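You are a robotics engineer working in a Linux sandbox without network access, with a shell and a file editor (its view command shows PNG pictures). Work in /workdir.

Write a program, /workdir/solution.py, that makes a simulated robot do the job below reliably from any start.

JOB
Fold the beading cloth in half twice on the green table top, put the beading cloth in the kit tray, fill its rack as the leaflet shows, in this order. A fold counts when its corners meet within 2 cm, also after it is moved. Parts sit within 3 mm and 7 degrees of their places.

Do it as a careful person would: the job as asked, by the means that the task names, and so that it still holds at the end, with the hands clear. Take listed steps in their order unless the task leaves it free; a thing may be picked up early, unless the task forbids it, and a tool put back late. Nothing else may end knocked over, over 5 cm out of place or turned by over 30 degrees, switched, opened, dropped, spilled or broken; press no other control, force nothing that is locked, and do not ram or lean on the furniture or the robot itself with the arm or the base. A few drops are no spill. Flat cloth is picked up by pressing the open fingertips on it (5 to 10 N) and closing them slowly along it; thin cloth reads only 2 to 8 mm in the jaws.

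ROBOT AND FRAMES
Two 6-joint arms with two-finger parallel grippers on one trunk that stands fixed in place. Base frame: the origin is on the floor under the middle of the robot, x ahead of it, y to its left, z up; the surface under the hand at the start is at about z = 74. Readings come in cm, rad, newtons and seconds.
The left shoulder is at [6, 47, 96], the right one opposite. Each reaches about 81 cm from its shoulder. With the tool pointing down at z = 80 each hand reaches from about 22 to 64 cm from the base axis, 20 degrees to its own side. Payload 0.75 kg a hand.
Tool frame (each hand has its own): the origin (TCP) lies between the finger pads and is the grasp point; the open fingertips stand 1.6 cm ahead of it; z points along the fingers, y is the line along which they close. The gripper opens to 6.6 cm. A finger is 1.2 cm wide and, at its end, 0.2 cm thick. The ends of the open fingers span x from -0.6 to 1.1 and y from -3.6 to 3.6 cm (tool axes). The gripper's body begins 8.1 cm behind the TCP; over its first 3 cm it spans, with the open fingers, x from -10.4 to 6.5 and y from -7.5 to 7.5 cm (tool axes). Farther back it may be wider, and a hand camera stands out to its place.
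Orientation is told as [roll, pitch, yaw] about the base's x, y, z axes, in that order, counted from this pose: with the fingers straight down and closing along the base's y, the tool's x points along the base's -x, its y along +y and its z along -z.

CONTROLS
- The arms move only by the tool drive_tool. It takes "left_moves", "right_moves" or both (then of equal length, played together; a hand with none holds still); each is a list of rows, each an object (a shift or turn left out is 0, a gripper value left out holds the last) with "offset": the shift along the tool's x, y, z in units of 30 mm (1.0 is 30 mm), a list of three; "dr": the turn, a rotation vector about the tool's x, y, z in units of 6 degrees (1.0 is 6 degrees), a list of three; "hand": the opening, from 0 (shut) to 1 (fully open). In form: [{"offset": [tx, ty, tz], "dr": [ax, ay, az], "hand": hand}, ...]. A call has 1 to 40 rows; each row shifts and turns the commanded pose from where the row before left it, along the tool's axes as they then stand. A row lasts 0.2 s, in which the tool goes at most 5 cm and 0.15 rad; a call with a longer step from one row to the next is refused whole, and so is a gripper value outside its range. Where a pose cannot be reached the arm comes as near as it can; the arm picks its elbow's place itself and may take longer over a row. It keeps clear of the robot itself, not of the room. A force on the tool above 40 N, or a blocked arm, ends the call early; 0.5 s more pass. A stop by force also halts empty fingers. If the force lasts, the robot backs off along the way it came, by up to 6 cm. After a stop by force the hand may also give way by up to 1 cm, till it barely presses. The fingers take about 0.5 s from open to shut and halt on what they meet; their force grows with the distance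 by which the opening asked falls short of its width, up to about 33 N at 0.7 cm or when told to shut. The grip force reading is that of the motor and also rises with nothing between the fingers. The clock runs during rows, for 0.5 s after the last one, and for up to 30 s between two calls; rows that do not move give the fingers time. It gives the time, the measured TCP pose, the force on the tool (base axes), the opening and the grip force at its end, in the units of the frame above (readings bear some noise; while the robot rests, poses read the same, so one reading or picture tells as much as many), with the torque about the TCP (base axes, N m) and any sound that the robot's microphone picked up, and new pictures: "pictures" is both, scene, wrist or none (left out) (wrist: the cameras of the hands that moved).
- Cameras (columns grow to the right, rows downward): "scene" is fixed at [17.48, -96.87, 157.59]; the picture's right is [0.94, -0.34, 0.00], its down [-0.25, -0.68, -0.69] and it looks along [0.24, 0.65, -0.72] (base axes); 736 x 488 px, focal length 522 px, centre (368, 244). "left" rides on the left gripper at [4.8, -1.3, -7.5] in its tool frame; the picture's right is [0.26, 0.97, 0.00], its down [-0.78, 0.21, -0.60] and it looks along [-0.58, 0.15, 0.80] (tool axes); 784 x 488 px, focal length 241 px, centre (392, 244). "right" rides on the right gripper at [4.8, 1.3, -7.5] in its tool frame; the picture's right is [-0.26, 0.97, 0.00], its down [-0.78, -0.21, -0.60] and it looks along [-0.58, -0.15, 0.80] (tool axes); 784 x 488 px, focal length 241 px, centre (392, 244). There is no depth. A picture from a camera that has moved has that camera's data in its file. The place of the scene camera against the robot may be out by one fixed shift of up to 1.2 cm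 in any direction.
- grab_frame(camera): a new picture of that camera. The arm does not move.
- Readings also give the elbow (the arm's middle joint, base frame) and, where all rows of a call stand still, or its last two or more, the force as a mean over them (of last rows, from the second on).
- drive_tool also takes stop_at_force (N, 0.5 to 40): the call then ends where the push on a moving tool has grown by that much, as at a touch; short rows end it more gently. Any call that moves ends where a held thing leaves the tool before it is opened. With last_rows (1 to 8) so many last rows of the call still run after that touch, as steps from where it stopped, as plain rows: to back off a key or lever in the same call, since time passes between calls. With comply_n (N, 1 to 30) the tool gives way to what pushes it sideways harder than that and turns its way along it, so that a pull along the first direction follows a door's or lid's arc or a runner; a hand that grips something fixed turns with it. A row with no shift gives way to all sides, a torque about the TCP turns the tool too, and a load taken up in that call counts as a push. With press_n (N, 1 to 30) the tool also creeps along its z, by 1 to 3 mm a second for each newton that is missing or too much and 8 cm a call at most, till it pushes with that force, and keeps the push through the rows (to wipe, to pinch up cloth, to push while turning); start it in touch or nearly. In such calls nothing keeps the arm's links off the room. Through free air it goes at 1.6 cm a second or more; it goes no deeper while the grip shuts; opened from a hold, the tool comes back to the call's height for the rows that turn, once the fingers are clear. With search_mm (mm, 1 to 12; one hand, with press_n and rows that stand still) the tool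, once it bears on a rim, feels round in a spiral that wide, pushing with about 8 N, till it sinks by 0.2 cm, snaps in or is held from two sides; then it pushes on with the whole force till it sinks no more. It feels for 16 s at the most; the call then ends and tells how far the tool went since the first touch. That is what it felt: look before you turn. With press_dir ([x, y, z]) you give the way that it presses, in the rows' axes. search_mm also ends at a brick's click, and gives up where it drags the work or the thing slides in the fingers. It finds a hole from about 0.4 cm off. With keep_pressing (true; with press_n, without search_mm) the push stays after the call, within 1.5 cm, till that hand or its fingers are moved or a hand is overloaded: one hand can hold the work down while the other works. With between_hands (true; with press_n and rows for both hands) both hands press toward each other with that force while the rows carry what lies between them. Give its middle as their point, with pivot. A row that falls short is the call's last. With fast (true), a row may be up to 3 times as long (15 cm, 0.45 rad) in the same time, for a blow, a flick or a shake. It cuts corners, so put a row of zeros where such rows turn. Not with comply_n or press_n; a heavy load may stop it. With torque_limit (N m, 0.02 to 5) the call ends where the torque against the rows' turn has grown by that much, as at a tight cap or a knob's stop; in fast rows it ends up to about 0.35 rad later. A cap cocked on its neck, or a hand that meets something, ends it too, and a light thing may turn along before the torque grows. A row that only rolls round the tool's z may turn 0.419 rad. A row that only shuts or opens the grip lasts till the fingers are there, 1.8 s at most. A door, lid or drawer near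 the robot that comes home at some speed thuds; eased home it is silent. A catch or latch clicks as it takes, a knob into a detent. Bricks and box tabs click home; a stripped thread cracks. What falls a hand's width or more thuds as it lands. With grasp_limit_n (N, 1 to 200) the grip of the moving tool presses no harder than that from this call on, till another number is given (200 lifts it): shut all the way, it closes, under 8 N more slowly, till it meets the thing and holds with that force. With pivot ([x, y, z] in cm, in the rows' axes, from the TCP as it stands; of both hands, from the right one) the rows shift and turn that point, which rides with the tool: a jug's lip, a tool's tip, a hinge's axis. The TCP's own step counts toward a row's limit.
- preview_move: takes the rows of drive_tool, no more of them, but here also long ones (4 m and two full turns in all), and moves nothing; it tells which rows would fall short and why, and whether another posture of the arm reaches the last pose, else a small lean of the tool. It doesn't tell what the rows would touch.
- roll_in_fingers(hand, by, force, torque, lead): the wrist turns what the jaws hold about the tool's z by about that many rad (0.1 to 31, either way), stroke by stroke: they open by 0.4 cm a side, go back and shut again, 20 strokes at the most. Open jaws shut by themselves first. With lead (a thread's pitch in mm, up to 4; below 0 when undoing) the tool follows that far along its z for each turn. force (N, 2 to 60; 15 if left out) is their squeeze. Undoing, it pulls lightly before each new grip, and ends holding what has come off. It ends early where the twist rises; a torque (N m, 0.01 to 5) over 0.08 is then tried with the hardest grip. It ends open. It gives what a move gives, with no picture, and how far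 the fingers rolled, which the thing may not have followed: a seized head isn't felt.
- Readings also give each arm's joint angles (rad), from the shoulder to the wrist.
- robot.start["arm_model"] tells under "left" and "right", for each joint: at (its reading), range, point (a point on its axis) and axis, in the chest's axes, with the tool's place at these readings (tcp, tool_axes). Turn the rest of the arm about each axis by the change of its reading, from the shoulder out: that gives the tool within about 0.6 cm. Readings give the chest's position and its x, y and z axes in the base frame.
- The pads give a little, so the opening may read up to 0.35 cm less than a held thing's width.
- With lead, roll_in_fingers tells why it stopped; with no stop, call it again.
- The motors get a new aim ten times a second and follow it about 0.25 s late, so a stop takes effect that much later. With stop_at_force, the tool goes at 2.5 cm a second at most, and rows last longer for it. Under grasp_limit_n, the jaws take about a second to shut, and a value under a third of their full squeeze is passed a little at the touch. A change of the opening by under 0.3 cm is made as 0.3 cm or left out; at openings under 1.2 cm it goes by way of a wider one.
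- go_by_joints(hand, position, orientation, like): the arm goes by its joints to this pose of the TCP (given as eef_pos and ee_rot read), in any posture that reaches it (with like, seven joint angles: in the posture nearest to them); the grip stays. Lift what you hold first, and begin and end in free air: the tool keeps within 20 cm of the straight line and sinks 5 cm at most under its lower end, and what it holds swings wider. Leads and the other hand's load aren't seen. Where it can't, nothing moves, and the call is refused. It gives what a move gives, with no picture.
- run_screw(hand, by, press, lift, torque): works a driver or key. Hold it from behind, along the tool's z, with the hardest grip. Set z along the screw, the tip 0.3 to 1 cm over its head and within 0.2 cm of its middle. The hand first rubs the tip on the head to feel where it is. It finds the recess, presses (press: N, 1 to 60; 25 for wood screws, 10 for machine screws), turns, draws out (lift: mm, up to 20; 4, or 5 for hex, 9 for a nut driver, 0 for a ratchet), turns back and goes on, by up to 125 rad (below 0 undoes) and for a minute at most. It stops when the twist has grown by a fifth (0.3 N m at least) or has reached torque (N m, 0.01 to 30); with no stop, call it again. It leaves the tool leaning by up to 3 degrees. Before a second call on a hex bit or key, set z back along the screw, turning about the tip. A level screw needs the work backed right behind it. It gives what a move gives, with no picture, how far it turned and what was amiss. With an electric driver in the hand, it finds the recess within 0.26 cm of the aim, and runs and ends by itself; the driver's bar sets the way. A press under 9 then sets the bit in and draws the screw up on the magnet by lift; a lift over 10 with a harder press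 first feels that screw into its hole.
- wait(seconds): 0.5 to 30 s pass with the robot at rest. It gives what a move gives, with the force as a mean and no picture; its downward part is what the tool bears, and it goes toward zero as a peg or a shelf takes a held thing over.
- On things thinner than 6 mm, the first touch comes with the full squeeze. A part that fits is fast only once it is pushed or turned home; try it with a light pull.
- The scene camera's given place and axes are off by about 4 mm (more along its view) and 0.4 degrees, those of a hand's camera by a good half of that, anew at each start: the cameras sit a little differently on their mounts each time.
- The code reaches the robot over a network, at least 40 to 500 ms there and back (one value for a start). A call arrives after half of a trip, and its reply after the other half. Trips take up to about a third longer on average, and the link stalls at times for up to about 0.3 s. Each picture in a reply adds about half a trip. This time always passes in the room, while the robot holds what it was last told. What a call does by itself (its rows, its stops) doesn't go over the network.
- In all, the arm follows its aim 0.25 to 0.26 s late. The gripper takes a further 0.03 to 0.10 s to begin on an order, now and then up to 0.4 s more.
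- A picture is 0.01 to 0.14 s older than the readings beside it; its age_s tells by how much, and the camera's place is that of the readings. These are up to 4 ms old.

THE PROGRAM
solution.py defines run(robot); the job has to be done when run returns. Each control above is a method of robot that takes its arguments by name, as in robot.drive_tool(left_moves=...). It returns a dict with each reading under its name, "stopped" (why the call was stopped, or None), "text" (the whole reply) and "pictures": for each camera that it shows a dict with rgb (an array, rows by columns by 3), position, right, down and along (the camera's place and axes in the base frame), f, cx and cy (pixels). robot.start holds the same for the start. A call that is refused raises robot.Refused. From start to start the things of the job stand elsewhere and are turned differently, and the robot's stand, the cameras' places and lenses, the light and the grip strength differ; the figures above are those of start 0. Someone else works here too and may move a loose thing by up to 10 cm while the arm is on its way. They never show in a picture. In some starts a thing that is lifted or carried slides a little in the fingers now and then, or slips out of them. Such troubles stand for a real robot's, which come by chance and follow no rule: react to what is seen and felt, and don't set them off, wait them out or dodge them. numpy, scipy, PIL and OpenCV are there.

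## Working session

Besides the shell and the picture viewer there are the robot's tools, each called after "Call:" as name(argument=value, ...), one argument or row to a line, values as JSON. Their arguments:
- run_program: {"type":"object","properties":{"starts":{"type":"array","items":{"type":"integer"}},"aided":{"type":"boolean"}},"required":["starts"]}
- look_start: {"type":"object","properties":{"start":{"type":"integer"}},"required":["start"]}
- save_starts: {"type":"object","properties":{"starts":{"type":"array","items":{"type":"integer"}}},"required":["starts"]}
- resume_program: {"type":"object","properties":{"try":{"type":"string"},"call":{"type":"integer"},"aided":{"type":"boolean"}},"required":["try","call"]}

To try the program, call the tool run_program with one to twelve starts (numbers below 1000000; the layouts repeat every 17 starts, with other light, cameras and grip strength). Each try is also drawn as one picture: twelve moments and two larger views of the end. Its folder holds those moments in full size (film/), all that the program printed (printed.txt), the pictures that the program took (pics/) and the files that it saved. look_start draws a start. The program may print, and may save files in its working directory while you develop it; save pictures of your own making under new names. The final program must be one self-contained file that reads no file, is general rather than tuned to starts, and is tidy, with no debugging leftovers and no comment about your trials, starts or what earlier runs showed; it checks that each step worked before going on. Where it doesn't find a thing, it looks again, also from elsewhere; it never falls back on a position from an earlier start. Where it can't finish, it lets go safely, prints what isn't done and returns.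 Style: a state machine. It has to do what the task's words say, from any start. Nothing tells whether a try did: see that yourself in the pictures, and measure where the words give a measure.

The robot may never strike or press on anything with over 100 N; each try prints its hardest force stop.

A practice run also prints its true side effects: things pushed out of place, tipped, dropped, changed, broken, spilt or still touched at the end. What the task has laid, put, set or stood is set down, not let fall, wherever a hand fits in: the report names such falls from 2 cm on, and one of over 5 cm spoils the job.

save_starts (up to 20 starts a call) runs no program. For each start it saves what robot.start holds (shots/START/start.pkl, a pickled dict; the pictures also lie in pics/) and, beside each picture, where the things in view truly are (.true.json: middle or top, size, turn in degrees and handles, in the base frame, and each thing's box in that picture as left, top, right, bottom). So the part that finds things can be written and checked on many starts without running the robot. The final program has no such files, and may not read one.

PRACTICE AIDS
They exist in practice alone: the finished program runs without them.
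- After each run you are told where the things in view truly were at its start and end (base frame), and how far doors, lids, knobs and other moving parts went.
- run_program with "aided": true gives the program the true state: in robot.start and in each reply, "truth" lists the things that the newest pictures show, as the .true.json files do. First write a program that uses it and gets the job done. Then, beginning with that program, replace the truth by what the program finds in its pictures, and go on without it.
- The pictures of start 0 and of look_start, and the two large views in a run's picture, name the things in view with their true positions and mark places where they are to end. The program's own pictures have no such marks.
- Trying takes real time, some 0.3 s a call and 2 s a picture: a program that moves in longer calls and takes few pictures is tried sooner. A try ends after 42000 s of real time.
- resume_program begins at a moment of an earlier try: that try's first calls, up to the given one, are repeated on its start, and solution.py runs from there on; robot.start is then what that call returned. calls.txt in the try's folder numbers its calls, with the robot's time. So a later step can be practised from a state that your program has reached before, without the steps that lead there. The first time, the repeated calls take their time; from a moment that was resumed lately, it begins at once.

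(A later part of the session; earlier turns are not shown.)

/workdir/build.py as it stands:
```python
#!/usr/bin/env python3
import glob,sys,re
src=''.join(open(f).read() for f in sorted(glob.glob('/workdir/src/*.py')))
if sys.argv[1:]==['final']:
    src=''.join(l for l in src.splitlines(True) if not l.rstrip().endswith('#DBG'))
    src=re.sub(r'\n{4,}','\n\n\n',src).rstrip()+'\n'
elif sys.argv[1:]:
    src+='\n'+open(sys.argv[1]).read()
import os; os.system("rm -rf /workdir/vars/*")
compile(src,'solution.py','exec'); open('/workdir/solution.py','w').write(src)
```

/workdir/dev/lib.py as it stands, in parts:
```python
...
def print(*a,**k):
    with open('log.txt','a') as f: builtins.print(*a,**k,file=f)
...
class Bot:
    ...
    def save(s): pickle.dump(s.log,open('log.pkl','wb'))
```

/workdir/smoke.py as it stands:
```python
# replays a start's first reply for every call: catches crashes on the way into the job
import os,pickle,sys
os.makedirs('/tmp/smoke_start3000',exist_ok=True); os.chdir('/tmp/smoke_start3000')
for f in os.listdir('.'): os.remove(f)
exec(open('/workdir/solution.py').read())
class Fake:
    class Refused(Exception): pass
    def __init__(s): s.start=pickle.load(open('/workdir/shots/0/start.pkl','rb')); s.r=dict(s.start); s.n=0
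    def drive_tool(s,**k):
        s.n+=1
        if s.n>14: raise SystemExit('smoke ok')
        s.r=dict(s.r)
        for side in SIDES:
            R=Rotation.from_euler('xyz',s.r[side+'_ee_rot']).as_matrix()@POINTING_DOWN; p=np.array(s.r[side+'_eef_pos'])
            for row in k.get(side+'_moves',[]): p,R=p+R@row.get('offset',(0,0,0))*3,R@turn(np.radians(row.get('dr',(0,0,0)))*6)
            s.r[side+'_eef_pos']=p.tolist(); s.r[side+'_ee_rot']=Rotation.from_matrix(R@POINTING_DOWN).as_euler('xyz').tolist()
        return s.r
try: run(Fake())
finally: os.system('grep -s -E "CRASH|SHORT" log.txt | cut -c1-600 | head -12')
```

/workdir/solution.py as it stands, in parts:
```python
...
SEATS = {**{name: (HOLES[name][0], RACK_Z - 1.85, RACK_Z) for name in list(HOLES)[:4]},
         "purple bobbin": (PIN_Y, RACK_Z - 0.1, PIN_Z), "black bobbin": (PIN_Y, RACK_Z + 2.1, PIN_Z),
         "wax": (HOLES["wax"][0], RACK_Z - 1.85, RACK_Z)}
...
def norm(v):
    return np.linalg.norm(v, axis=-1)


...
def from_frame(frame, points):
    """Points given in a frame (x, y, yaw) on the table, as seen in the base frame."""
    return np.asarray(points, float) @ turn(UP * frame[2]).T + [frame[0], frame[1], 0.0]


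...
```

Call:
run_program(
  starts=[9424,9503,9509,9511,9513],
  aided=true,
)

```text
start 9424: the program ran to its end; ended at 263 s after 95 calls; force stops 0; side effects: none; picture: runs/063_start9424/film.png
truly, at the start (base frame, cm): beading cloth middle [49.6, 0.8, 74.1], its own corners [[32.3, 16.8, 74.1], [33.8, -15.5, 74.1], [66.1, -14.5, 74.1], [64.5, 17.7, 74.1]], 100% lying open; green table top top [59.5, 3.0, 74.0], turned -90.0 degrees; kit tray top [55.0, -30.5, 74.5], turned -90.0 degrees; sample tube middle [60.6, 35.7, 77.2], turned -172.0 degrees; sample tube middle [32.8, 32.9, 77.2], turned -83.0 degrees; sample tube middle [41.4, 51.8, 77.2], turned -52.0 degrees; needle case middle [38.1, 35.2, 77.2], turned -90.0 degrees; thread bobbin middle [56.8, 44.3, 75.1], turned 25.0 degrees; thread bobbin middle [52.5, 27.3, 75.1], turned -8.0 degrees; beeswax cake middle [34.6, 40.2, 75.7], turned -114.0 degrees; kit tray middle [51.0, -30.5, 77.5], turned -90.0 degrees
truly, at the end (base frame, cm): beading cloth middle [53.5, -30.6, 75.0], its own corners [[45.1, -23.0, 74.8], [45.3, -23.5, 74.9], [45.2, -24.1, 75.1], [45.5, -23.3, 74.6]], 27% lying open; green table top top [59.5, 3.0, 74.0], turned -90.0 degrees; kit tray top [55.0, -30.5, 74.5], turned -90.0 degrees; sample tube middle [60.6, 35.7, 77.2], turned -172.0 degrees; sample tube middle [32.8, 32.9, 77.2], turned -83.0 degrees; sample tube middle [41.4, 51.8, 77.2], turned -52.0 degrees; needle case middle [38.1, 35.2, 77.2], turned -90.0 degrees; thread bobbin middle [56.8, 44.3, 75.1], turned 25.0 degrees; thread bobbin middle [52.5, 27.3, 75.1], turned -8.0 degrees; beeswax cake middle [38.4, -40.0, 76.3], turned -98.0 degrees; kit tray middle [51.0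, -30.5, 77.5], turned -90.0 degrees
Not done: put the red tube in the rack, put the green tube in the rack, put the blue tube in the rack, put the needle case in the rack, put the purple bobbin in the rack, put the black bobbin in the rack.

start 9503: the program ran to its end; ended at 268 s after 110 calls; force stops 0; side effects: none; picture: runs/063_start9503/film.png
truly, at the start (base frame, cm): beading cloth middle [44.0, -3.5, 74.1], its own corners [[25.8, 11.6, 74.1], [28.9, -20.6, 74.1], [61.1, -18.0, 74.1], [58.0, 14.2, 74.1]], 100% lying open; green table top top [54.5, -2.0, 74.0], turned -90.0 degrees; kit tray top [50.0, -35.5, 74.5], turned -90.0 degrees; sample tube middle [43.9, 29.5, 77.2], turned -24.0 degrees; sample tube middle [60.3, 28.6, 77.2], turned 61.0 degrees; sample tube middle [33.1, 22.4, 77.2], turned 148.0 degrees; needle case middle [43.4, 19.3, 77.2], turned -96.0 degrees; thread bobbin middle [27.0, 18.9, 75.1], turned 99.0 degrees; thread bobbin middle [48.9, 23.3, 75.1], turned 152.0 degrees; beeswax cake middle [55.8, 21.7, 75.7], turned -166.0 degrees; kit tray middle [46.0, -35.5, 77.5], turned -90.0 degrees
truly, at the end (base frame, cm): beading cloth middle [48.7, -35.1, 75.0], its own corners [[40.5, -27.3, 74.8], [41.0, -27.6, 74.9], [41.0, -28.2, 75.1], [40.9, -27.6, 74.6]], 27% lying open; green table top top [54.5, -2.0, 74.0], turned -90.0 degrees; kit tray top [50.0, -35.5, 74.5], turned -90.0 degrees; sample tube middle [43.9, 29.5, 77.2], turned -24.0 degrees; sample tube middle [60.3, 28.6, 77.2], turned 61.0 degrees; sample tube middle [33.1, 22.4, 77.2], turned 148.0 degrees; needle case middle [43.4, 19.3, 77.2], turned -96.0 degrees; thread bobbin middle [27.0, 18.9, 75.1], turned 99.0 degrees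; thread bobbin middle [48.9, 23.3, 75.1], turned 152.0 degrees; beeswax cake middle [33.5, -45.1, 76.3], turned 75.0 degrees; kit tray middle [46.0, -35.5, 77.5], turned -90.0 degrees
Not done: put the red tube in the rack, put the green tube in the rack, put the blue tube in the rack, put the needle case in the rack, put the purple bobbin in the rack, put the black bobbin in the rack.

start 9509: the program ran to its end; ended at 242 s after 96 calls; force stops 0; side effects: none; picture: runs/063_start9509/film.png
truly, at the start (base frame, cm): beading cloth middle [49.6, 0.8, 74.1], its own corners [[32.3, 16.8, 74.1], [33.8, -15.5, 74.1], [66.1, -14.5, 74.1], [64.5, 17.7, 74.1]], 100% lying open; green table top top [59.5, 3.0, 74.0], turned -90.0 degrees; kit tray top [55.0, -30.5, 74.5], turned -90.0 degrees; sample tube middle [60.6, 35.7, 77.2], turned -172.0 degrees; sample tube middle [32.8, 32.9, 77.2], turned -83.0 degrees; sample tube middle [41.4, 51.8, 77.2], turned -52.0 degrees; needle case middle [38.1, 35.2, 77.2], turned -90.0 degrees; thread bobbin middle [56.8, 44.3, 75.1], turned 25.0 degrees; thread bobbin middle [52.5, 27.3, 75.1], turned -8.0 degrees; beeswax cake middle [34.6, 40.2, 75.7], turned -114.0 degrees; kit tray middle [51.0, -30.5, 77.5], turned -90.0 degrees
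truly, at the end (base frame, cm): beading cloth middle [53.5, -30.4, 75.0], its own corners [[44.8, -22.9, 74.8], [45.6, -23.0, 74.9], [45.4, -23.8, 75.1], [45.3, -23.3, 74.6]], 27% lying open; green table top top [59.5, 3.0, 74.0], turned -90.0 degrees; kit tray top [55.0, -30.5, 74.5], turned -90.0 degrees; sample tube middle [60.6, 35.7, 77.2], turned -172.0 degrees; sample tube middle [32.8, 32.9, 77.2], turned -83.0 degrees; sample tube middle [41.4, 51.8, 77.2], turned -52.0 degrees; needle case middle [38.1, 35.2, 77.2], turned -90.0 degrees; thread bobbin middle [56.8, 44.3, 75.1], turned 25.0 degrees; thread bobbin middle [52.5, 27.3, 75.1], turned -8.0 degrees; beeswax cake middle [38.4, -40.1, 76.3], turned -106.0 degrees; kit tray middle [51.0, -30.5, 77.5], turned -90.0 degrees
Not done: put the red tube in the rack, put the green tube in the rack, put the blue tube in the rack, put the needle case in the rack, put the purple bobbin in the rack, put the black bobbin in the rack.

start 9511: the program ran to its end; ended at 216 s after 101 calls; force stops 0; side effects: none; picture: runs/063_start9511/film.png
truly, at the start (base frame, cm): beading cloth middle [44.5, -3.1, 74.1], its own corners [[25.3, 10.8, 74.1], [30.6, -21.1, 74.1], [62.6, -16.4, 74.1], [57.2, 15.5, 74.1]], 100% lying open; green table top top [54.5, -2.0, 74.0], turned -90.0 degrees; sample tube middle [35.0, 50.1, 77.2], turned 29.0 degrees; sample tube middle [27.0, 29.7, 77.2], turned 101.0 degrees; sample tube middle [38.7, 22.6, 77.2], turned -30.0 degrees; needle case middle [44.3, 35.8, 77.2], turned -113.0 degrees; thread bobbin middle [44.5, 44.1, 75.1], turned -5.0 degrees; thread bobbin middle [32.0, 31.2, 75.1], turned 139.0 degrees; beeswax cake middle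 [37.8, 35.9, 75.7], turned -123.0 degrees; kit tray middle [46.0, -35.5, 77.5], turned -90.0 degrees
truly, at the end (base frame, cm): beading cloth middle [49.3, -35.3, 75.0], its own corners [[42.2, -26.7, 74.8], [42.4, -27.0, 74.9], [42.3, -27.2, 75.1], [42.3, -27.3, 74.6]], 27% lying open; green table top top [54.5, -2.0, 74.0], turned -90.0 degrees; kit tray top [50.0, -35.5, 74.5], turned -90.0 degrees; sample tube middle [35.0, 50.1, 77.2], turned 29.0 degrees; sample tube middle [27.0, 29.7, 77.2], turned 101.0 degrees; sample tube middle [38.7, 22.6, 77.2], turned -30.0 degrees; needle case middle [44.3, 35.8, 77.2], turned -113.0 degrees; thread bobbin middle [44.5, 44.1, 75.1], turned -5.0 degrees; thread bobbin middle [32.0, 31.2, 75.1], turned 139.0 degrees; beeswax cake middle [33.4, -45.1, 76.3], turned -15.0 degrees; kit tray middle [46.0, -35.5, 77.5], turned -90.0 degrees
Not done: put the red tube in the rack, put the green tube in the rack, put the blue tube in the rack, put the needle case in the rack, put the purple bobbin in the rack, put the black bobbin in the rack.

start 9513: the program ran to its end; ended at 255 s after 111 calls; force stops 0; side effects: none; picture: runs/063_start9513/film.png
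truly, at the start (base frame, cm): beading cloth middle [51.6, 9.9, 74.1], its own corners [[33.6, 25.4, 74.1], [36.2, -6.9, 74.1], [68.5, -4.9, 74.1], [65.9, 27.3, 74.1]], 100% lying open; green table top top [59.5, 8.0, 74.0], turned -90.0 degrees; kit tray top [55.0, -25.5, 74.5], turned -90.0 degrees; sample tube middle [44.2, 35.5, 77.2], turned 123.0 degrees; sample tube middle [41.8, 28.5, 77.2], turned 164.0 degrees; sample tube middle [56.7, 31.7, 77.2], turned -134.0 degrees; needle case middle [33.1, 35.3, 77.2], turned -56.0 degrees; thread bobbin middle [35.2, 27.9, 75.1], turned 140.0 degrees; thread bobbin middle [59.7, 55.6, 75.1], turned 47.0 degrees; beeswax cake middle [36.7, 45.4, 75.7], turned -88.0 degrees; kit tray middle [51.0, -25.5, 77.5], turned -90.0 degrees
truly, at the end (base frame, cm): beading cloth middle [53.8, -26.3, 75.0], its own corners [[45.9, -18.4, 74.8], [46.2, -18.4, 74.9], [45.9, -18.9, 75.3], [46.3, -19.0, 74.6]], 27% lying open; green table top top [59.5, 8.0, 74.0], turned -90.0 degrees; kit tray top [55.0, -25.5, 74.5], turned -90.0 degrees; sample tube middle [44.2, 35.5, 77.2], turned 123.0 degrees; sample tube middle [41.8, 28.5, 77.2], turned 164.0 degrees; sample tube middle [56.7, 31.7, 77.2], turned -134.0 degrees; needle case middle [33.1, 35.3, 77.2], turned -56.0 degrees; thread bobbin middle [35.2, 27.9, 75.1], turned 140.0 degrees; thread bobbin middle [59.7, 55.6, 75.1], turned 47.0 degrees; beeswax cake middle [38.6, -35.0, 76.3], turned 70.0 degrees; kit tray middle [51.0, -25.5, 77.5], turned -90.0 degrees
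Not done: put the red tube in the rack, put the green tube in the rack, put the blue tube in the rack, put the needle case in the rack, put the purple bobbin in the rack, put the black bobbin in the rack.
```

```bash
cd /workdir && cp final_059.py solution.py; for d in runs/063_start*; do echo -n "${d#*start}: $(grep -h LAIDWAX $d/log.txt) | "; awk '/^GO ON/{f=1} f' $d/log.txt | grep "^STATE" | grep -v NEXT_PART | awk '{printf "%s ", substr($2,1,4)}'; grep -h "CRASH\|EVENT" $d/log.txt | cut -c1-200; echo; done
```

```text
9424: LAIDWAX True | PICK PICK SET_ PICK SEAT 
9503: LAIDWAX True | PICK PICK SEAR PICK PICK SET_ PICK SEAT 
9509: LAIDWAX True | PICK PICK SET_ PICK SEAT 
9511: LAIDWAX True | PICK PICK SET_ PICK SEAT 
9513: LAIDWAX True | PICK PICK SET_ PICK SET_ PICK SEAT 
```

```bash
cd /workdir && ./build.py final && python3 lint.py; OMP_NUM_THREADS=1 python3 smoke.py 2>&1 | tail -2 | cut -c1-100; cp solution.py final_064.py; diff final_059.py solution.py; grep -c "DBG\|dbg\|truth\|pickle\|open(" solution.py
```

```text
unused []
long []
Stopping: the step 'find tray' keeps failing.
Not done: fold the cloth twice with its corners together, put the cloth in the tray, put the red tub
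1114,1115c1114,1119
< def find_parts(view, world, names):
<     """The loose parts of these names that a picture shows, each with a score up to 2."""
---
> def find_parts(view, world, names, lying=()):
>     """The loose parts of these names that a picture shows, each with a score up to 2.
> 
>     From afar or at a slant a standing part looks much like a lying one. It is
>     the likelier, except for the names in lying, which were seen to lie.
>     """
1128,1129c1132,1133
<                 # From afar a standing part looks much like a lying one, and is the likelier.
<                 part.score = likeness - (0.0 if part.upright else 0.2 + 0.03 * max(part.range - 22, 0.0))
---
>                 doubt = 0.15 if name in lying else 0.03 * max(part.range - 15.5, 0.0)
>                 part.score = likeness - (doubt if part.upright == (name in lying) else 0.0)
1469c1473,1474
<         found = find_parts(view, self.world, [name for name in SEATS if name not in taken])
---
>         lying = [name for name, part in self.known.items() if not part.upright and part.range < 18.5]
>         found = find_parts(view, self.world, [name for name in SEATS if name not in taken], lying)
1575c1580
<         rig = self.rig
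---
>         rig, lag = self.rig, np.zeros(3)
1581c1586,1587
<             view = rig.look({side: [(p, R)]}, step=2.0, rest=1)[side]
---
>             view = rig.look({side: [(p + lag, R)]}, step=2.0, rest=1)[side]
>             lag = np.clip(lag + at_height(p - rig.pose(side)[0], 0.0), -0.7, 0.7)  # the next try makes up for it
1774c1780,1781
<     TRIES = {State.INSPECT_CLOTH: 36, State.FLATTEN: 10, State.NEXT_PART: 30, State.PICK: 14, State.RECOVER: 8}
---
>     TRIES = {State.INSPECT_CLOTH: 36, State.FLATTEN: 10, State.NEXT_PART: 36, State.PICK: 16,
>              State.SET_DOWN: 9, State.SEAT: 9, State.RECOVER: 8}
1915,1916c1922,1923
<         if not handler.insert():
<             return State.NEXT_PART
---
>         if not handler.insert():  # after three misses the part is set down and taken anew
>             return State.NEXT_PART if self.tries[State.SEAT, self.part] % 3 else State.SET_DOWN
0
```

Call:
run_program(
  starts=[9601,9602,9603,9604,9605,9607,9609,9611,9612,9613,9615,9616],
  aided=false,
)

```text
start 9601: the program ran to its end; ended at 503 s after 246 calls; force stops 0; side effects: none; picture: runs/064_start9601/film.png
truly, at the start (base frame, cm): beading cloth middle [46.6, 9.9, 74.1], its own corners [[28.6, 25.4, 74.1], [31.2, -6.9, 74.1], [63.5, -4.9, 74.1], [60.9, 27.3, 74.1]], 100% lying open; green table top top [54.5, 8.0, 74.0], turned -90.0 degrees; sample tube middle [63.4, 32.3, 77.2], turned -65.0 degrees; sample tube middle [36.7, 34.4, 77.2], turned 143.0 degrees; sample tube middle [28.7, 40.2, 77.2], turned -104.0 degrees; needle case middle [35.3, 43.7, 77.2], turned -66.0 degrees; thread bobbin middle [43.2, 38.9, 75.1], turned -78.0 degrees; thread bobbin middle [30.2, 34.4, 75.1], turned 158.0 degrees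; beeswax cake middle [59.2, 39.1, 75.7], turned -39.0 degrees; kit tray middle [46.0, -25.5, 77.5], turned -90.0 degrees
truly, at the end (base frame, cm): beading cloth middle [48.6, -25.9, 75.0], its own corners [[40.1, -18.4, 74.8], [40.6, -18.8, 74.9], [40.7, -19.4, 75.1], [40.5, -18.8, 74.6]], 26% lying open; green table top top [54.5, 8.0, 74.0], turned -90.0 degrees; kit tray top [50.0, -25.5, 74.5], turned -90.0 degrees; sample tube middle [33.4, -15.5, 77.8], turned -81.0 degrees; sample tube middle [33.4, -19.5, 77.8], turned 128.0 degrees; sample tube middle [33.5, -23.4, 77.8], turned -118.0 degrees; needle case middle [33.5, -27.0, 77.8], turned -94.0 degrees; thread bobbin middle [33.5, -30.7, 77.5], turned -91.0 degrees; thread bobbin middle [33.5, -30.8, 79.7], turned 159.0 degrees; beeswax cake middle [33.5, -35.1, 76.3], turned -54.0 degrees; kit tray middle [46.0, -25.5, 77.5], turned -90.0 degrees; leaflet middle [74.5, -28.5, 87.3], turned -89.0 degrees
The job is done.

start 9602: the program ran to its end; ended at 484 s after 233 calls; force stops 0; side effects: none; picture: runs/064_start9602/film.png
truly, at the start (base frame, cm): beading cloth middle [44.4, 4.0, 74.1], its own corners [[26.0, 18.9, 74.1], [29.6, -13.3, 74.1], [61.8, -10.2, 74.1], [58.1, 21.9, 74.1]], 100% lying open; green table top top [54.5, 3.0, 74.0], turned -90.0 degrees; kit tray top [50.0, -30.5, 74.5], turned -90.0 degrees; sample tube middle [50.7, 27.8, 77.2], turned 141.0 degrees; sample tube middle [29.4, 45.4, 77.2], turned 98.0 degrees; sample tube middle [34.8, 40.0, 77.2], turned -113.0 degrees; needle case middle [32.0, 23.4, 77.2], turned -117.0 degrees; thread bobbin middle [44.7, 44.1, 75.1], turned -136.0 degrees; thread bobbin middle [50.5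, 37.8, 75.1], turned 80.0 degrees; beeswax cake middle [37.8, 28.7, 75.7], turned 38.0 degrees; kit tray middle [46.0, -30.5, 77.5], turned -90.0 degrees
truly, at the end (base frame, cm): beading cloth middle [48.7, -30.6, 75.0], its own corners [[40.0, -23.2, 74.8], [40.6, -23.4, 74.9], [40.5, -24.2, 75.1], [40.5, -23.6, 74.6]], 27% lying open; green table top top [54.5, 3.0, 74.0], turned -90.0 degrees; kit tray top [50.0, -30.7, 74.5], turned -90.0 degrees; sample tube middle [33.4, -20.8, 77.8], turned 146.0 degrees; sample tube middle [33.4, -24.7, 77.8], turned 74.0 degrees; sample tube middle [33.4, -28.6, 77.8], turned -132.0 degrees; needle case middle [33.4, -32.3, 77.8], turned -101.0 degrees; thread bobbin middle [33.5, -36.0, 77.5], turned -167.0 degrees; thread bobbin middle [33.5, -35.9, 79.7], turned 64.0 degrees; beeswax cake middle [33.6, -40.3, 76.3], turned 43.0 degrees; kit tray middle [46.0, -30.7, 77.5], turned -90.0 degrees; leaflet middle [74.7, -32.8, 87.3], turned -90.0 degrees
The job is done.

start 9603: the program ran to its end; ended at 505 s after 238 calls; force stops 0; side effects: none; picture: runs/064_start9603/film.png
truly, at the start (base frame, cm): beading cloth middle [46.3, -4.5, 74.1], its own corners [[27.9, 10.4, 74.1], [31.5, -21.8, 74.1], [63.7, -18.7, 74.1], [60.0, 13.4, 74.1]], 100% lying open; green table top top [54.5, -2.0, 74.0], turned -90.0 degrees; kit tray top [50.0, -35.5, 74.5], turned -90.0 degrees; sample tube middle [50.8, 26.3, 77.2], turned 79.0 degrees; sample tube middle [30.0, 39.1, 77.2], turned -110.0 degrees; sample tube middle [56.5, 24.2, 77.2], turned 105.0 degrees; needle case middle [45.8, 22.3, 77.2], turned -90.0 degrees; thread bobbin middle [60.4, 32.4, 75.1], turned 180.0 degrees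; thread bobbin middle [49.6, 36.2, 75.1], turned -59.0 degrees; beeswax cake middle [39.6, 41.2, 75.7], turned 174.0 degrees; kit tray middle [46.0, -35.5, 77.5], turned -90.0 degrees
truly, at the end (base frame, cm): beading cloth middle [48.7, -35.7, 75.0], its own corners [[40.8, -27.8, 74.8], [41.0, -28.1, 74.9], [41.0, -28.4, 75.1], [41.0, -28.2, 74.6]], 27% lying open; kit tray top [49.9, -35.4, 74.5], turned -91.0 degrees; sample tube middle [33.5, -25.3, 77.8], turned 79.0 degrees; sample tube middle [33.5, -29.2, 77.8], turned -126.0 degrees; sample tube middle [33.5, -33.1, 77.8], turned 107.0 degrees; needle case middle [33.4, -36.8, 77.8], turned -90.0 degrees; thread bobbin middle [33.4, -40.5, 77.5], turned 164.0 degrees; thread bobbin middle [33.3, -40.5, 79.7], turned -75.0 degrees; beeswax cake middle [33.2, -44.8, 76.3], turned 160.0 degrees; kit tray middle [45.9, -35.4, 77.5], turned -91.0 degrees
The job is done.

start 9604: the program ran to its end; ended at 546 s after 241 calls; force stops 0; side effects: none; picture: runs/064_start9604/film.png
truly, at the start (base frame, cm): beading cloth middle [40.2, 5.6, 74.1], its own corners [[23.6, 22.4, 74.1], [23.6, -9.9, 74.1], [55.9, -10.5, 74.1], [55.9, 21.8, 74.1]], 100% lying open; green table top top [49.5, 3.0, 74.0], turned -90.0 degrees; kit tray top [45.0, -30.5, 74.5], turned -90.0 degrees; sample tube middle [30.8, 23.7, 77.2], turned -73.0 degrees; sample tube middle [32.5, 41.9, 77.2], turned 15.0 degrees; sample tube middle [29.0, 32.2, 77.2], turned 11.0 degrees; needle case middle [26.1, 36.3, 77.2], turned -105.0 degrees; thread bobbin middle [46.3, 28.8, 75.1], turned 165.0 degrees; thread bobbin middle [49.0, 47.4, 75.1], turned 49.0 degrees; beeswax cake middle [37.5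, 50.8, 75.7], turned -109.0 degrees; kit tray middle [41.0, -30.5, 77.5], turned -90.0 degrees
truly, at the end (base frame, cm): beading cloth middle [43.7, -30.8, 75.0], its own corners [[35.5, -22.9, 74.8], [35.8, -23.3, 74.9], [36.3, -23.6, 75.1], [36.0, -23.5, 74.6]], 27% lying open; green table top top [49.5, 3.0, 74.0], turned -90.0 degrees; kit tray top [45.1, -30.5, 74.5], turned -90.0 degrees; sample tube middle [28.6, -20.5, 77.8], turned -57.0 degrees; sample tube middle [28.6, -24.5, 77.8], turned 1.0 degrees; sample tube middle [28.6, -28.3, 77.8], turned 11.0 degrees; needle case middle [28.6, -32.0, 77.8], turned -104.0 degrees; thread bobbin middle [28.6, -35.8, 77.5], turned 165.0 degrees; thread bobbin middle [28.7, -35.8, 79.7], turned 20.0 degrees; beeswax cake middle [28.6, -40.1, 76.3], turned -154.0 degrees; kit tray middle [41.1, -30.5, 77.5], turned -90.0 degrees; leaflet middle [69.9, -32.0, 87.3], turned -90.0 degrees
The job is done.

start 9605: the program ran to its end; ended at 548 s after 264 calls; force stops 0; side effects: none; picture: runs/064_start9605/film.png
truly, at the start (base frame, cm): beading cloth middle [44.0, -3.5, 74.1], its own corners [[25.8, 11.6, 74.1], [28.9, -20.6, 74.1], [61.1, -18.0, 74.1], [58.0, 14.2, 74.1]], 100% lying open; green table top top [54.5, -2.0, 74.0], turned -90.0 degrees; kit tray top [50.0, -35.5, 74.5], turned -90.0 degrees; sample tube middle [43.9, 29.5, 77.2], turned -24.0 degrees; sample tube middle [60.3, 28.6, 77.2], turned 61.0 degrees; sample tube middle [33.1, 22.4, 77.2], turned 148.0 degrees; needle case middle [43.4, 19.3, 77.2], turned -96.0 degrees; thread bobbin middle [27.0, 18.9, 75.1], turned 99.0 degrees; thread bobbin middle [48.9, 23.3, 75.1], turned 152.0 degrees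; beeswax cake middle [55.8, 21.7, 75.7], turned -166.0 degrees; kit tray middle [46.0, -35.5, 77.5], turned -90.0 degrees
truly, at the end (base frame, cm): beading cloth middle [48.3, -35.5, 75.0], its own corners [[39.6, -28.1, 74.8], [40.1, -28.6, 74.9], [39.9, -29.4, 75.0], [40.1, -28.4, 74.6]], 27% lying open; green table top top [54.5, -2.0, 74.0], turned -90.0 degrees; kit tray top [49.9, -35.6, 74.5], turned -90.0 degrees; sample tube middle [33.2, -25.8, 77.8], turned -27.0 degrees; sample tube middle [33.4, -29.7, 77.8], turned 46.0 degrees; sample tube middle [33.4, -33.6, 77.8], turned 162.0 degrees; needle case middle [33.3, -37.3, 77.8], turned -95.0 degrees; thread bobbin middle [33.4, -41.0, 77.5], turned 114.0 degrees; thread bobbin middle [33.3, -41.0, 79.7], turned 152.0 degrees; beeswax cake middle [33.3, -45.3, 76.3], turned -168.0 degrees; kit tray middle [45.9, -35.7, 77.5], turned -90.0 degrees; leaflet middle [74.0, -37.3, 87.3], turned -91.0 degrees
The job is done.

start 9607: the program ran to its end; ended at 517 s after 259 calls; force stops 0; side effects: none; picture: runs/064_start9607/film.png
truly, at the start (base frame, cm): beading cloth middle [38.9, 1.9, 74.1], its own corners [[21.8, 18.2, 74.1], [22.9, -14.2, 74.1], [55.2, -13.7, 74.1], [54.1, 18.6, 74.1]], 100% lying open; green table top top [49.5, 3.0, 74.0], turned -90.0 degrees; kit tray top [45.0, -30.5, 74.5], turned -90.0 degrees; sample tube middle [32.9, 26.0, 77.2], turned 72.0 degrees; sample tube middle [52.4, 30.8, 77.2], turned -77.0 degrees; sample tube middle [32.3, 40.4, 77.2], turned -54.0 degrees; needle case middle [37.2, 35.8, 77.2], turned -64.0 degrees; thread bobbin middle [37.5, 29.0, 75.1], turned 85.0 degrees; thread bobbin middle [44.9, 41.6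, 75.1], turned 65.0 degrees; beeswax cake middle [36.6, 55.4, 75.7], turned 62.0 degrees; kit tray middle [41.0, -30.5, 77.5], turned -90.0 degrees; leaflet middle [69.4, -31.2, 87.3], turned -91.0 degrees
truly, at the end (base frame, cm): beading cloth middle [43.8, -31.0, 75.0], its own corners [[35.5, -23.0, 74.8], [36.1, -23.1, 74.9], [36.3, -23.6, 75.2], [36.2, -23.7, 74.6]], 28% lying open; green table top top [49.5, 3.0, 74.0], turned -90.0 degrees; kit tray top [45.1, -30.4, 74.5], turned -90.0 degrees; sample tube middle [28.7, -20.4, 77.8], turned 87.0 degrees; sample tube middle [28.7, -24.3, 77.8], turned -92.0 degrees; sample tube middle [28.6, -28.1, 77.8], turned -68.0 degrees; needle case middle [28.5, -31.9, 77.8], turned -80.0 degrees; thread bobbin middle [28.6, -35.6, 77.5], turned 85.0 degrees; thread bobbin middle [28.5, -35.6, 79.7], turned 34.0 degrees; beeswax cake middle [28.4, -39.8, 76.3], turned 17.0 degrees; kit tray middle [41.1, -30.4, 77.5], turned -90.0 degrees; leaflet middle [69.4, -31.2, 87.3], turned -91.0 degrees
The job is done.

start 9609: the program ran to its end; ended at 517 s after 246 calls; force stops 0; side effects: none; picture: runs/064_start9609/film.png
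truly, at the start (base frame, cm): beading cloth middle [44.9, -0.8, 74.1], its own corners [[27.8, 15.5, 74.1], [28.8, -16.8, 74.1], [61.1, -16.4, 74.1], [60.1, 15.9, 74.1]], 100% lying open; green table top top [54.5, -2.0, 74.0], turned -90.0 degrees; kit tray top [50.0, -35.5, 74.5], turned -90.0 degrees; sample tube middle [32.6, 49.4, 77.2], turned -91.0 degrees; sample tube middle [34.0, 26.2, 77.2], turned 34.0 degrees; sample tube middle [37.0, 38.4, 77.2], turned -169.0 degrees; needle case middle [47.4, 19.1, 77.2], turned -80.0 degrees; thread bobbin middle [37.8, 47.8, 75.1], turned -40.0 degrees; thread bobbin middle [43.0, 23.6, 75.1], turned -31.0 degrees; beeswax cake middle [56.9, 22.9, 75.7], turned -15.0 degrees; kit tray middle [46.0, -35.5, 77.5], turned -90.0 degrees
truly, at the end (base frame, cm): beading cloth middle [49.3, -35.8, 75.1], its own corners [[41.6, -27.8, 74.8], [41.4, -28.2, 74.9], [41.4, -28.2, 75.1], [41.9, -28.4, 74.6]], 26% lying open; green table top top [54.5, -2.0, 74.0], turned -90.0 degrees; kit tray top [50.0, -35.5, 74.5], turned -90.0 degrees; sample tube middle [33.5, -25.5, 77.8], turned -122.0 degrees; sample tube middle [33.4, -29.4, 77.8], turned 36.0 degrees; sample tube middle [33.6, -33.4, 77.8], turned 178.0 degrees; needle case middle [33.5, -37.0, 77.8], turned -79.0 degrees; thread bobbin middle [33.5, -40.8, 77.5], turned -62.0 degrees; thread bobbin middle [33.4, -40.8, 79.7], turned -32.0 degrees; beeswax cake middle [33.4, -45.1, 76.3], turned -17.0 degrees; kit tray middle [46.0, -35.5, 77.5], turned -90.0 degrees; leaflet middle [74.5, -33.6, 87.3], turned -89.0 degrees
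The job is done.

start 9611: the program ran to its end; ended at 534 s after 236 calls; force stops 0; side effects: none; picture: runs/064_start9611/film.png
truly, at the start (base frame, cm): beading cloth middle [49.6, 0.8, 74.1], its own corners [[32.3, 16.8, 74.1], [33.8, -15.5, 74.1], [66.1, -14.5, 74.1], [64.5, 17.7, 74.1]], 100% lying open; green table top top [59.5, 3.0, 74.0], turned -90.0 degrees; kit tray top [55.0, -30.5, 74.5], turned -90.0 degrees; sample tube middle [60.6, 35.7, 77.2], turned -172.0 degrees; sample tube middle [32.8, 32.9, 77.2], turned -83.0 degrees; sample tube middle [41.4, 51.8, 77.2], turned -52.0 degrees; needle case middle [38.1, 35.2, 77.2], turned -90.0 degrees; thread bobbin middle [56.8, 44.3, 75.1], turned 25.0 degrees; thread bobbin middle [52.5, 27.3, 75.1], turned -8.0 degrees; beeswax cake middle [34.6, 40.2, 75.7], turned -114.0 degrees; kit tray middle [51.0, -30.5, 77.5], turned -90.0 degrees
truly, at the end (base frame, cm): beading cloth middle [54.1, -30.7, 75.0], its own corners [[46.3, -22.7, 74.8], [46.5, -22.8, 74.9], [46.4, -23.3, 75.1], [46.6, -23.4, 74.6]], 27% lying open; green table top top [59.5, 3.0, 74.0], turned -90.0 degrees; kit tray top [55.0, -30.5, 74.5], turned -90.0 degrees; sample tube middle [38.6, -20.5, 77.8], turned 173.0 degrees; sample tube middle [38.5, -24.4, 77.8], turned -83.0 degrees; sample tube middle [38.6, -28.3, 77.8], turned -96.0 degrees; needle case middle [38.6, -32.1, 77.8], turned -104.0 degrees; thread bobbin middle [38.6, -35.8, 77.5], turned -5.0 degrees; thread bobbin middle [38.5, -35.7, 79.7], turned -8.0 degrees; beeswax cake middle [38.6, -40.1, 76.3], turned -134.0 degrees; kit tray middle [51.0, -30.5, 77.5], turned -90.0 degrees
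The job is done.

start 9612: the program ran to its end; ended at 647 s after 261 calls; force stops 0; side effects: none; picture: runs/064_start9612/film.png
truly, at the start (base frame, cm): beading cloth middle [46.6, -0.1, 74.1], its own corners [[28.6, 15.4, 74.1], [31.2, -16.9, 74.1], [63.5, -14.9, 74.1], [60.9, 17.3, 74.1]], 100% lying open; green table top top [54.5, -2.0, 74.0], turned -90.0 degrees; kit tray top [50.0, -35.5, 74.5], turned -90.0 degrees; sample tube middle [40.7, 50.4, 77.2], turned -14.0 degrees; sample tube middle [37.3, 21.2, 77.2], turned -54.0 degrees; sample tube middle [32.3, 37.8, 77.2], turned -124.0 degrees; needle case middle [42.7, 29.5, 77.2], turned -59.0 degrees; thread bobbin middle [55.3, 24.5, 75.1], turned -157.0 degrees; thread bobbin middle [45.2, 18.4, 75.1], turned -110.0 degrees; beeswax cake middle [29.3, 24.5, 75.7], turned 165.0 degrees; kit tray middle [46.0, -35.5, 77.5], turned -90.0 degrees
truly, at the end (base frame, cm): beading cloth middle [48.7, -35.5, 75.0], its own corners [[40.3, -28.0, 74.8], [40.4, -28.5, 75.0], [40.2, -29.5, 75.0], [40.7, -28.2, 74.6]], 27% lying open; green table top top [54.5, -2.0, 74.0], turned -90.0 degrees; kit tray top [50.0, -35.5, 74.5], turned -90.0 degrees; sample tube middle [33.5, -25.5, 77.8], turned -49.0 degrees; sample tube middle [33.4, -29.4, 77.8], turned -39.0 degrees; sample tube middle [33.5, -33.4, 77.8], turned -139.0 degrees; needle case middle [33.5, -37.1, 77.8], turned -51.0 degrees; thread bobbin middle [33.5, -40.8, 77.5], turned -171.0 degrees; thread bobbin middle [33.5, -40.8, 79.7], turned -109.0 degrees; beeswax cake middle [33.6, -45.1, 76.3], turned -172.0 degrees; kit tray middle [46.0, -35.5, 77.5], turned -90.0 degrees
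The job is done.

start 9613: the program ran to its end; ended at 500 s after 229 calls; force stops 0; side effects: none; picture: runs/064_start9613/film.png
truly, at the start (base frame, cm): beading cloth middle [44.5, -3.1, 74.1], its own corners [[25.3, 10.8, 74.1], [30.6, -21.1, 74.1], [62.6, -16.4, 74.1], [57.2, 15.5, 74.1]], 100% lying open; green table top top [54.5, -2.0, 74.0], turned -90.0 degrees; kit tray top [50.0, -35.5, 74.5], turned -90.0 degrees; sample tube middle [35.0, 50.1, 77.2], turned 29.0 degrees; sample tube middle [27.0, 29.7, 77.2], turned 101.0 degrees; sample tube middle [38.7, 22.6, 77.2], turned -30.0 degrees; needle case middle [44.3, 35.8, 77.2], turned -113.0 degrees; thread bobbin middle [44.5, 44.1, 75.1], turned -5.0 degrees; thread bobbin middle [32.0, 31.2, 75.1], turned 139.0 degrees; beeswax cake middle [37.8, 35.9, 75.7], turned -123.0 degrees; kit tray middle [46.0, -35.5, 77.5], turned -90.0 degrees
truly, at the end (base frame, cm): beading cloth middle [48.7, -35.2, 75.0], its own corners [[40.2, -27.5, 74.8], [40.8, -27.7, 74.9], [40.8, -28.5, 75.3], [40.6, -28.1, 74.6]], 27% lying open; green table top top [54.5, -2.0, 74.0], turned -90.0 degrees; kit tray top [50.0, -35.5, 74.5], turned -90.0 degrees; sample tube middle [33.5, -25.6, 77.8], turned -1.0 degrees; sample tube middle [33.5, -29.3, 77.8], turned 116.0 degrees; sample tube middle [33.5, -33.2, 77.8], turned -29.0 degrees; needle case middle [33.4, -37.0, 77.8], turned -128.0 degrees; thread bobbin middle [33.4, -40.7, 77.5], turned -36.0 degrees; thread bobbin middle [33.4, -40.7, 79.7], turned 140.0 degrees; beeswax cake middle [33.4, -45.0, 76.3], turned -138.0 degrees; kit tray middle [46.0, -35.5, 77.5], turned -90.0 degrees
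The job is done.

start 9615: the program ran to its end; ended at 537 s after 238 calls; force stops 0; side effects: none; picture: runs/064_start9615/film.png
truly, at the start (base frame, cm): beading cloth middle [51.6, 9.9, 74.1], its own corners [[33.6, 25.4, 74.1], [36.2, -6.9, 74.1], [68.5, -4.9, 74.1], [65.9, 27.3, 74.1]], 100% lying open; green table top top [59.5, 8.0, 74.0], turned -90.0 degrees; kit tray top [55.0, -25.5, 74.5], turned -90.0 degrees; sample tube middle [44.2, 35.5, 77.2], turned 123.0 degrees; sample tube middle [41.8, 28.5, 77.2], turned 164.0 degrees; sample tube middle [56.7, 31.7, 77.2], turned -134.0 degrees; needle case middle [33.1, 35.3, 77.2], turned -56.0 degrees; thread bobbin middle [35.2, 27.9, 75.1], turned 140.0 degrees; thread bobbin middle [59.7, 55.6, 75.1], turned 47.0 degrees; beeswax cake middle [36.7, 45.4, 75.7], turned -88.0 degrees; kit tray middle [51.0, -25.5, 77.5], turned -90.0 degrees
truly, at the end (base frame, cm): beading cloth middle [53.4, -26.4, 75.0], its own corners [[45.1, -18.8, 74.8], [45.5, -18.7, 74.9], [45.5, -19.1, 75.1], [45.5, -19.4, 74.6]], 26% lying open; green table top top [59.5, 8.0, 74.0], turned -90.0 degrees; kit tray top [55.0, -25.5, 74.5], turned -90.0 degrees; sample tube middle [38.5, -15.6, 77.8], turned 108.0 degrees; sample tube middle [38.5, -19.5, 77.8], turned 163.0 degrees; sample tube middle [38.5, -23.4, 77.8], turned -146.0 degrees; needle case middle [38.5, -27.1, 77.8], turned -55.0 degrees; thread bobbin middle [38.5, -30.8, 77.5], turned 141.0 degrees; thread bobbin middle [38.5, -30.8, 79.7], turned 3.0 degrees; beeswax cake middle [38.5, -35.1, 76.3], turned -126.0 degrees; kit tray middle [51.0, -25.5, 77.5], turned -90.0 degrees
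The job is done.

start 9616: the program ran to its end; ended at 569 s after 263 calls; force stops 0; side effects: none; picture: runs/064_start9616/film.png
truly, at the start (base frame, cm): beading cloth middle [49.6, 0.0, 74.1], its own corners [[32.2, 16.0, 74.1], [33.8, -16.3, 74.1], [66.1, -15.3, 74.1], [64.5, 16.9, 74.1]], 100% lying open; green table top top [59.5, -2.0, 74.0], turned -90.0 degrees; kit tray top [55.0, -35.5, 74.5], turned -90.0 degrees; sample tube middle [58.2, 32.4, 77.2], turned -90.0 degrees; sample tube middle [47.4, 26.0, 77.2], turned 60.0 degrees; sample tube middle [41.1, 42.5, 77.2], turned -151.0 degrees; needle case middle [42.4, 28.0, 77.2], turned -74.0 degrees; thread bobbin middle [36.5, 36.3, 75.1], turned 29.0 degrees; thread bobbin middle [63.4, 44.1, 75.1], turned 97.0 degrees; beeswax cake middle [38.1, 26.0, 75.7], turned -96.0 degrees
truly, at the end (base frame, cm): beading cloth middle [54.0, -35.7, 75.0], its own corners [[46.0, -27.9, 74.8], [46.2, -28.0, 74.9], [46.1, -28.4, 75.1], [46.5, -28.5, 74.6]], 27% lying open; green table top top [59.5, -2.0, 74.0], turned -90.0 degrees; kit tray top [55.0, -35.5, 74.5], turned -90.0 degrees; sample tube middle [38.5, -25.5, 77.8], turned -105.0 degrees; sample tube middle [38.5, -29.4, 77.8], turned 60.0 degrees; sample tube middle [38.5, -33.2, 77.8], turned -180.0 degrees; needle case middle [38.6, -36.9, 77.8], turned -72.0 degrees; thread bobbin middle [38.5, -40.6, 77.5], turned 13.0 degrees; thread bobbin middle [38.5, -40.7, 79.7], turned 68.0 degrees; beeswax cake middle [38.4, -45.0, 76.3], turned -96.0 degrees; kit tray middle [51.0, -35.5, 77.5], turned -90.0 degrees
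The job is done.
```

```bash
cd /workdir && cmp solution.py final_064.py && cmp solution.py runs/064_start9616/solution.py && echo "solution.py is the file that was run"; cat > t76.py <<'E'
from PIL import Image, ImageDraw
import glob, numpy as np, final_064 as S
D={9601:([[40.1,-18.4,74.8],[40.6,-18.8,74.9],[40.7,-19.4,75.1],[40.5,-18.8,74.6]],(46.0,-25.5,0),[33.4,-15.5,33.4,-19.5,33.5,-23.4,33.5,-27.0,33.5,-30.7,33.5,-30.8,33.5,-35.1]),
9602:([[40.0,-23.2,74.8],[40.6,-23.4,74.9],[40.5,-24.2,75.1],[40.5,-23.6,74.6]],(46.0,-30.7,0),[33.4,-20.8,33.4,-24.7,33.4,-28.6,33.4,-32.3,33.5,-36.0,33.5,-35.9,33.6,-40.3]),
9603:([[40.8,-27.8,74.8],[41.0,-28.1,74.9],[41.0,-28.4,75.1],[41.0,-28.2,74.6]],(45.9,-35.4,-1),[33.5,-25.3,33.5,-29.2,33.5,-33.1,33.4,-36.8,33.4,-40.5,33.3,-40.5,33.2,-44.8]),
9604:([[35.5,-22.9,74.8],[35.8,-23.3,74.9],[36.3,-23.6,75.1],[36.0,-23.5,74.6]],(41.1,-30.5,0),[28.6,-20.5,28.6,-24.5,28.6,-28.3,28.6,-32.0,28.6,-35.8,28.7,-35.8,28.6,-40.1]),
9605:([[39.6,-28.1,74.8],[40.1,-28.6,74.9],[39.9,-29.4,75.0],[40.1,-28.4,74.6]],(45.9,-35.7,0),[33.2,-25.8,33.4,-29.7,33.4,-33.6,33.3,-37.3,33.4,-41.0,33.3,-41.0,33.3,-45.3]),
9607:([[35.5,-23.0,74.8],[36.1,-23.1,74.9],[36.3,-23.6,75.2],[36.2,-23.7,74.6]],(41.1,-30.4,0),[28.7,-20.4,28.7,-24.3,28.6,-28.1,28.5,-31.9,28.6,-35.6,28.5,-35.6,28.4,-39.8]),
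9609:([[41.6,-27.8,74.8],[41.4,-28.2,74.9],[41.4,-28.2,75.1],[41.9,-28.4,74.6]],(46.0,-35.5,0),[33.5,-25.5,33.4,-29.4,33.6,-33.4,33.5,-37.0,33.5,-40.8,33.4,-40.8,33.4,-45.1]),
9611:([[46.3,-22.7,74.8],[46.5,-22.8,74.9],[46.4,-23.3,75.1],[46.6,-23.4,74.6]],(51.0,-30.5,0),[38.6,-20.5,38.5,-24.4,38.6,-28.3,38.6,-32.1,38.6,-35.8,38.5,-35.7,38.6,-40.1]),
9612:([[40.3,-28.0,74.8],[40.4,-28.5,75.0],[40.2,-29.5,75.0],[40.7,-28.2,74.6]],(46.0,-35.5,0),[33.5,-25.5,33.4,-29.4,33.5,-33.4,33.5,-37.1,33.5,-40.8,33.5,-40.8,33.6,-45.1]),
9613:([[40.2,-27.5,74.8],[40.8,-27.7,74.9],[40.8,-28.5,75.3],[40.6,-28.1,74.6]],(46.0,-35.5,0),[33.5,-25.6,33.5,-29.3,33.5,-33.2,33.4,-37.0,33.4,-40.7,33.4,-40.7,33.4,-45.0]),
9615:([[45.1,-18.8,74.8],[45.5,-18.7,74.9],[45.5,-19.1,75.1],[45.5,-19.4,74.6]],(51.0,-25.5,0),[38.5,-15.6,38.5,-19.5,38.5,-23.4,38.5,-27.1,38.5,-30.8,38.5,-30.8,38.5,-35.1]),
9616:([[46.0,-27.9,74.8],[46.2,-28.0,74.9],[46.1,-28.4,75.1],[46.5,-28.5,74.6]],(51.0,-35.5,0),[38.5,-25.5,38.5,-29.4,38.5,-33.2,38.6,-36.9,38.5,-40.6,38.5,-40.7,38.4,-45.0])}
M=Image.new('RGB',(4*320,3*272))
for k,(s,(c,t,p)) in enumerate(D.items()):
    c=np.array(c); p=np.reshape(p,(7,2))
    due=np.array([S.from_frame((t[0],t[1],np.radians(t[2])),[S.RACK_X,v[0],0.0])[:2] for v in S.SEATS.values()])
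    print(s,'corners %.2f cm'%np.linalg.norm(c[:,None]-c,axis=2).max(),'parts %.1f mm'%(10*np.linalg.norm(p-due,axis=1).max()))
    im=Image.open(sorted(glob.glob(f'runs/064_start{s}/pics/*_right.png'))[-1]).convert('RGB').crop((200,20,600,360)).resize((320,272),Image.LANCZOS)
    d=ImageDraw.Draw(im); d.rectangle((0,0,40,12),fill=(0,0,0)); d.text((2,0),str(s),fill=(255,255,0))
    M.paste(im,((k%4)*320,(k//4)*272))
M.save('v/ends064.png')
E
python3 t76.py; sed -n '241,242p' runs/060_start9424/calls.txt; awk '{$1="";$2="";print}' runs/064_start*/calls.txt | sort | uniq -c
```

```text
solution.py is the file that was run
9601 corners 1.20 cm parts 161.3 mm
9602 corners 1.16 cm parts 161.3 mm
9603 corners 0.70 cm parts 161.0 mm
9604 corners 1.10 cm parts 160.3 mm
9605 corners 1.35 cm parts 162.3 mm
9607 corners 1.08 cm parts 162.3 mm
9609 corners 0.73 cm parts 161.3 mm
9611 corners 0.79 cm parts 160.3 mm
9612 corners 1.52 cm parts 161.3 mm
9613 corners 1.27 cm parts 161.3 mm
9615 corners 0.76 cm parts 160.3 mm
9616 corners 0.81 cm parts 161.3 mm
241 584.6 s drive_tool
242 585.7 s drive_tool
   2694   s drive_tool
    260   s preview_move
```

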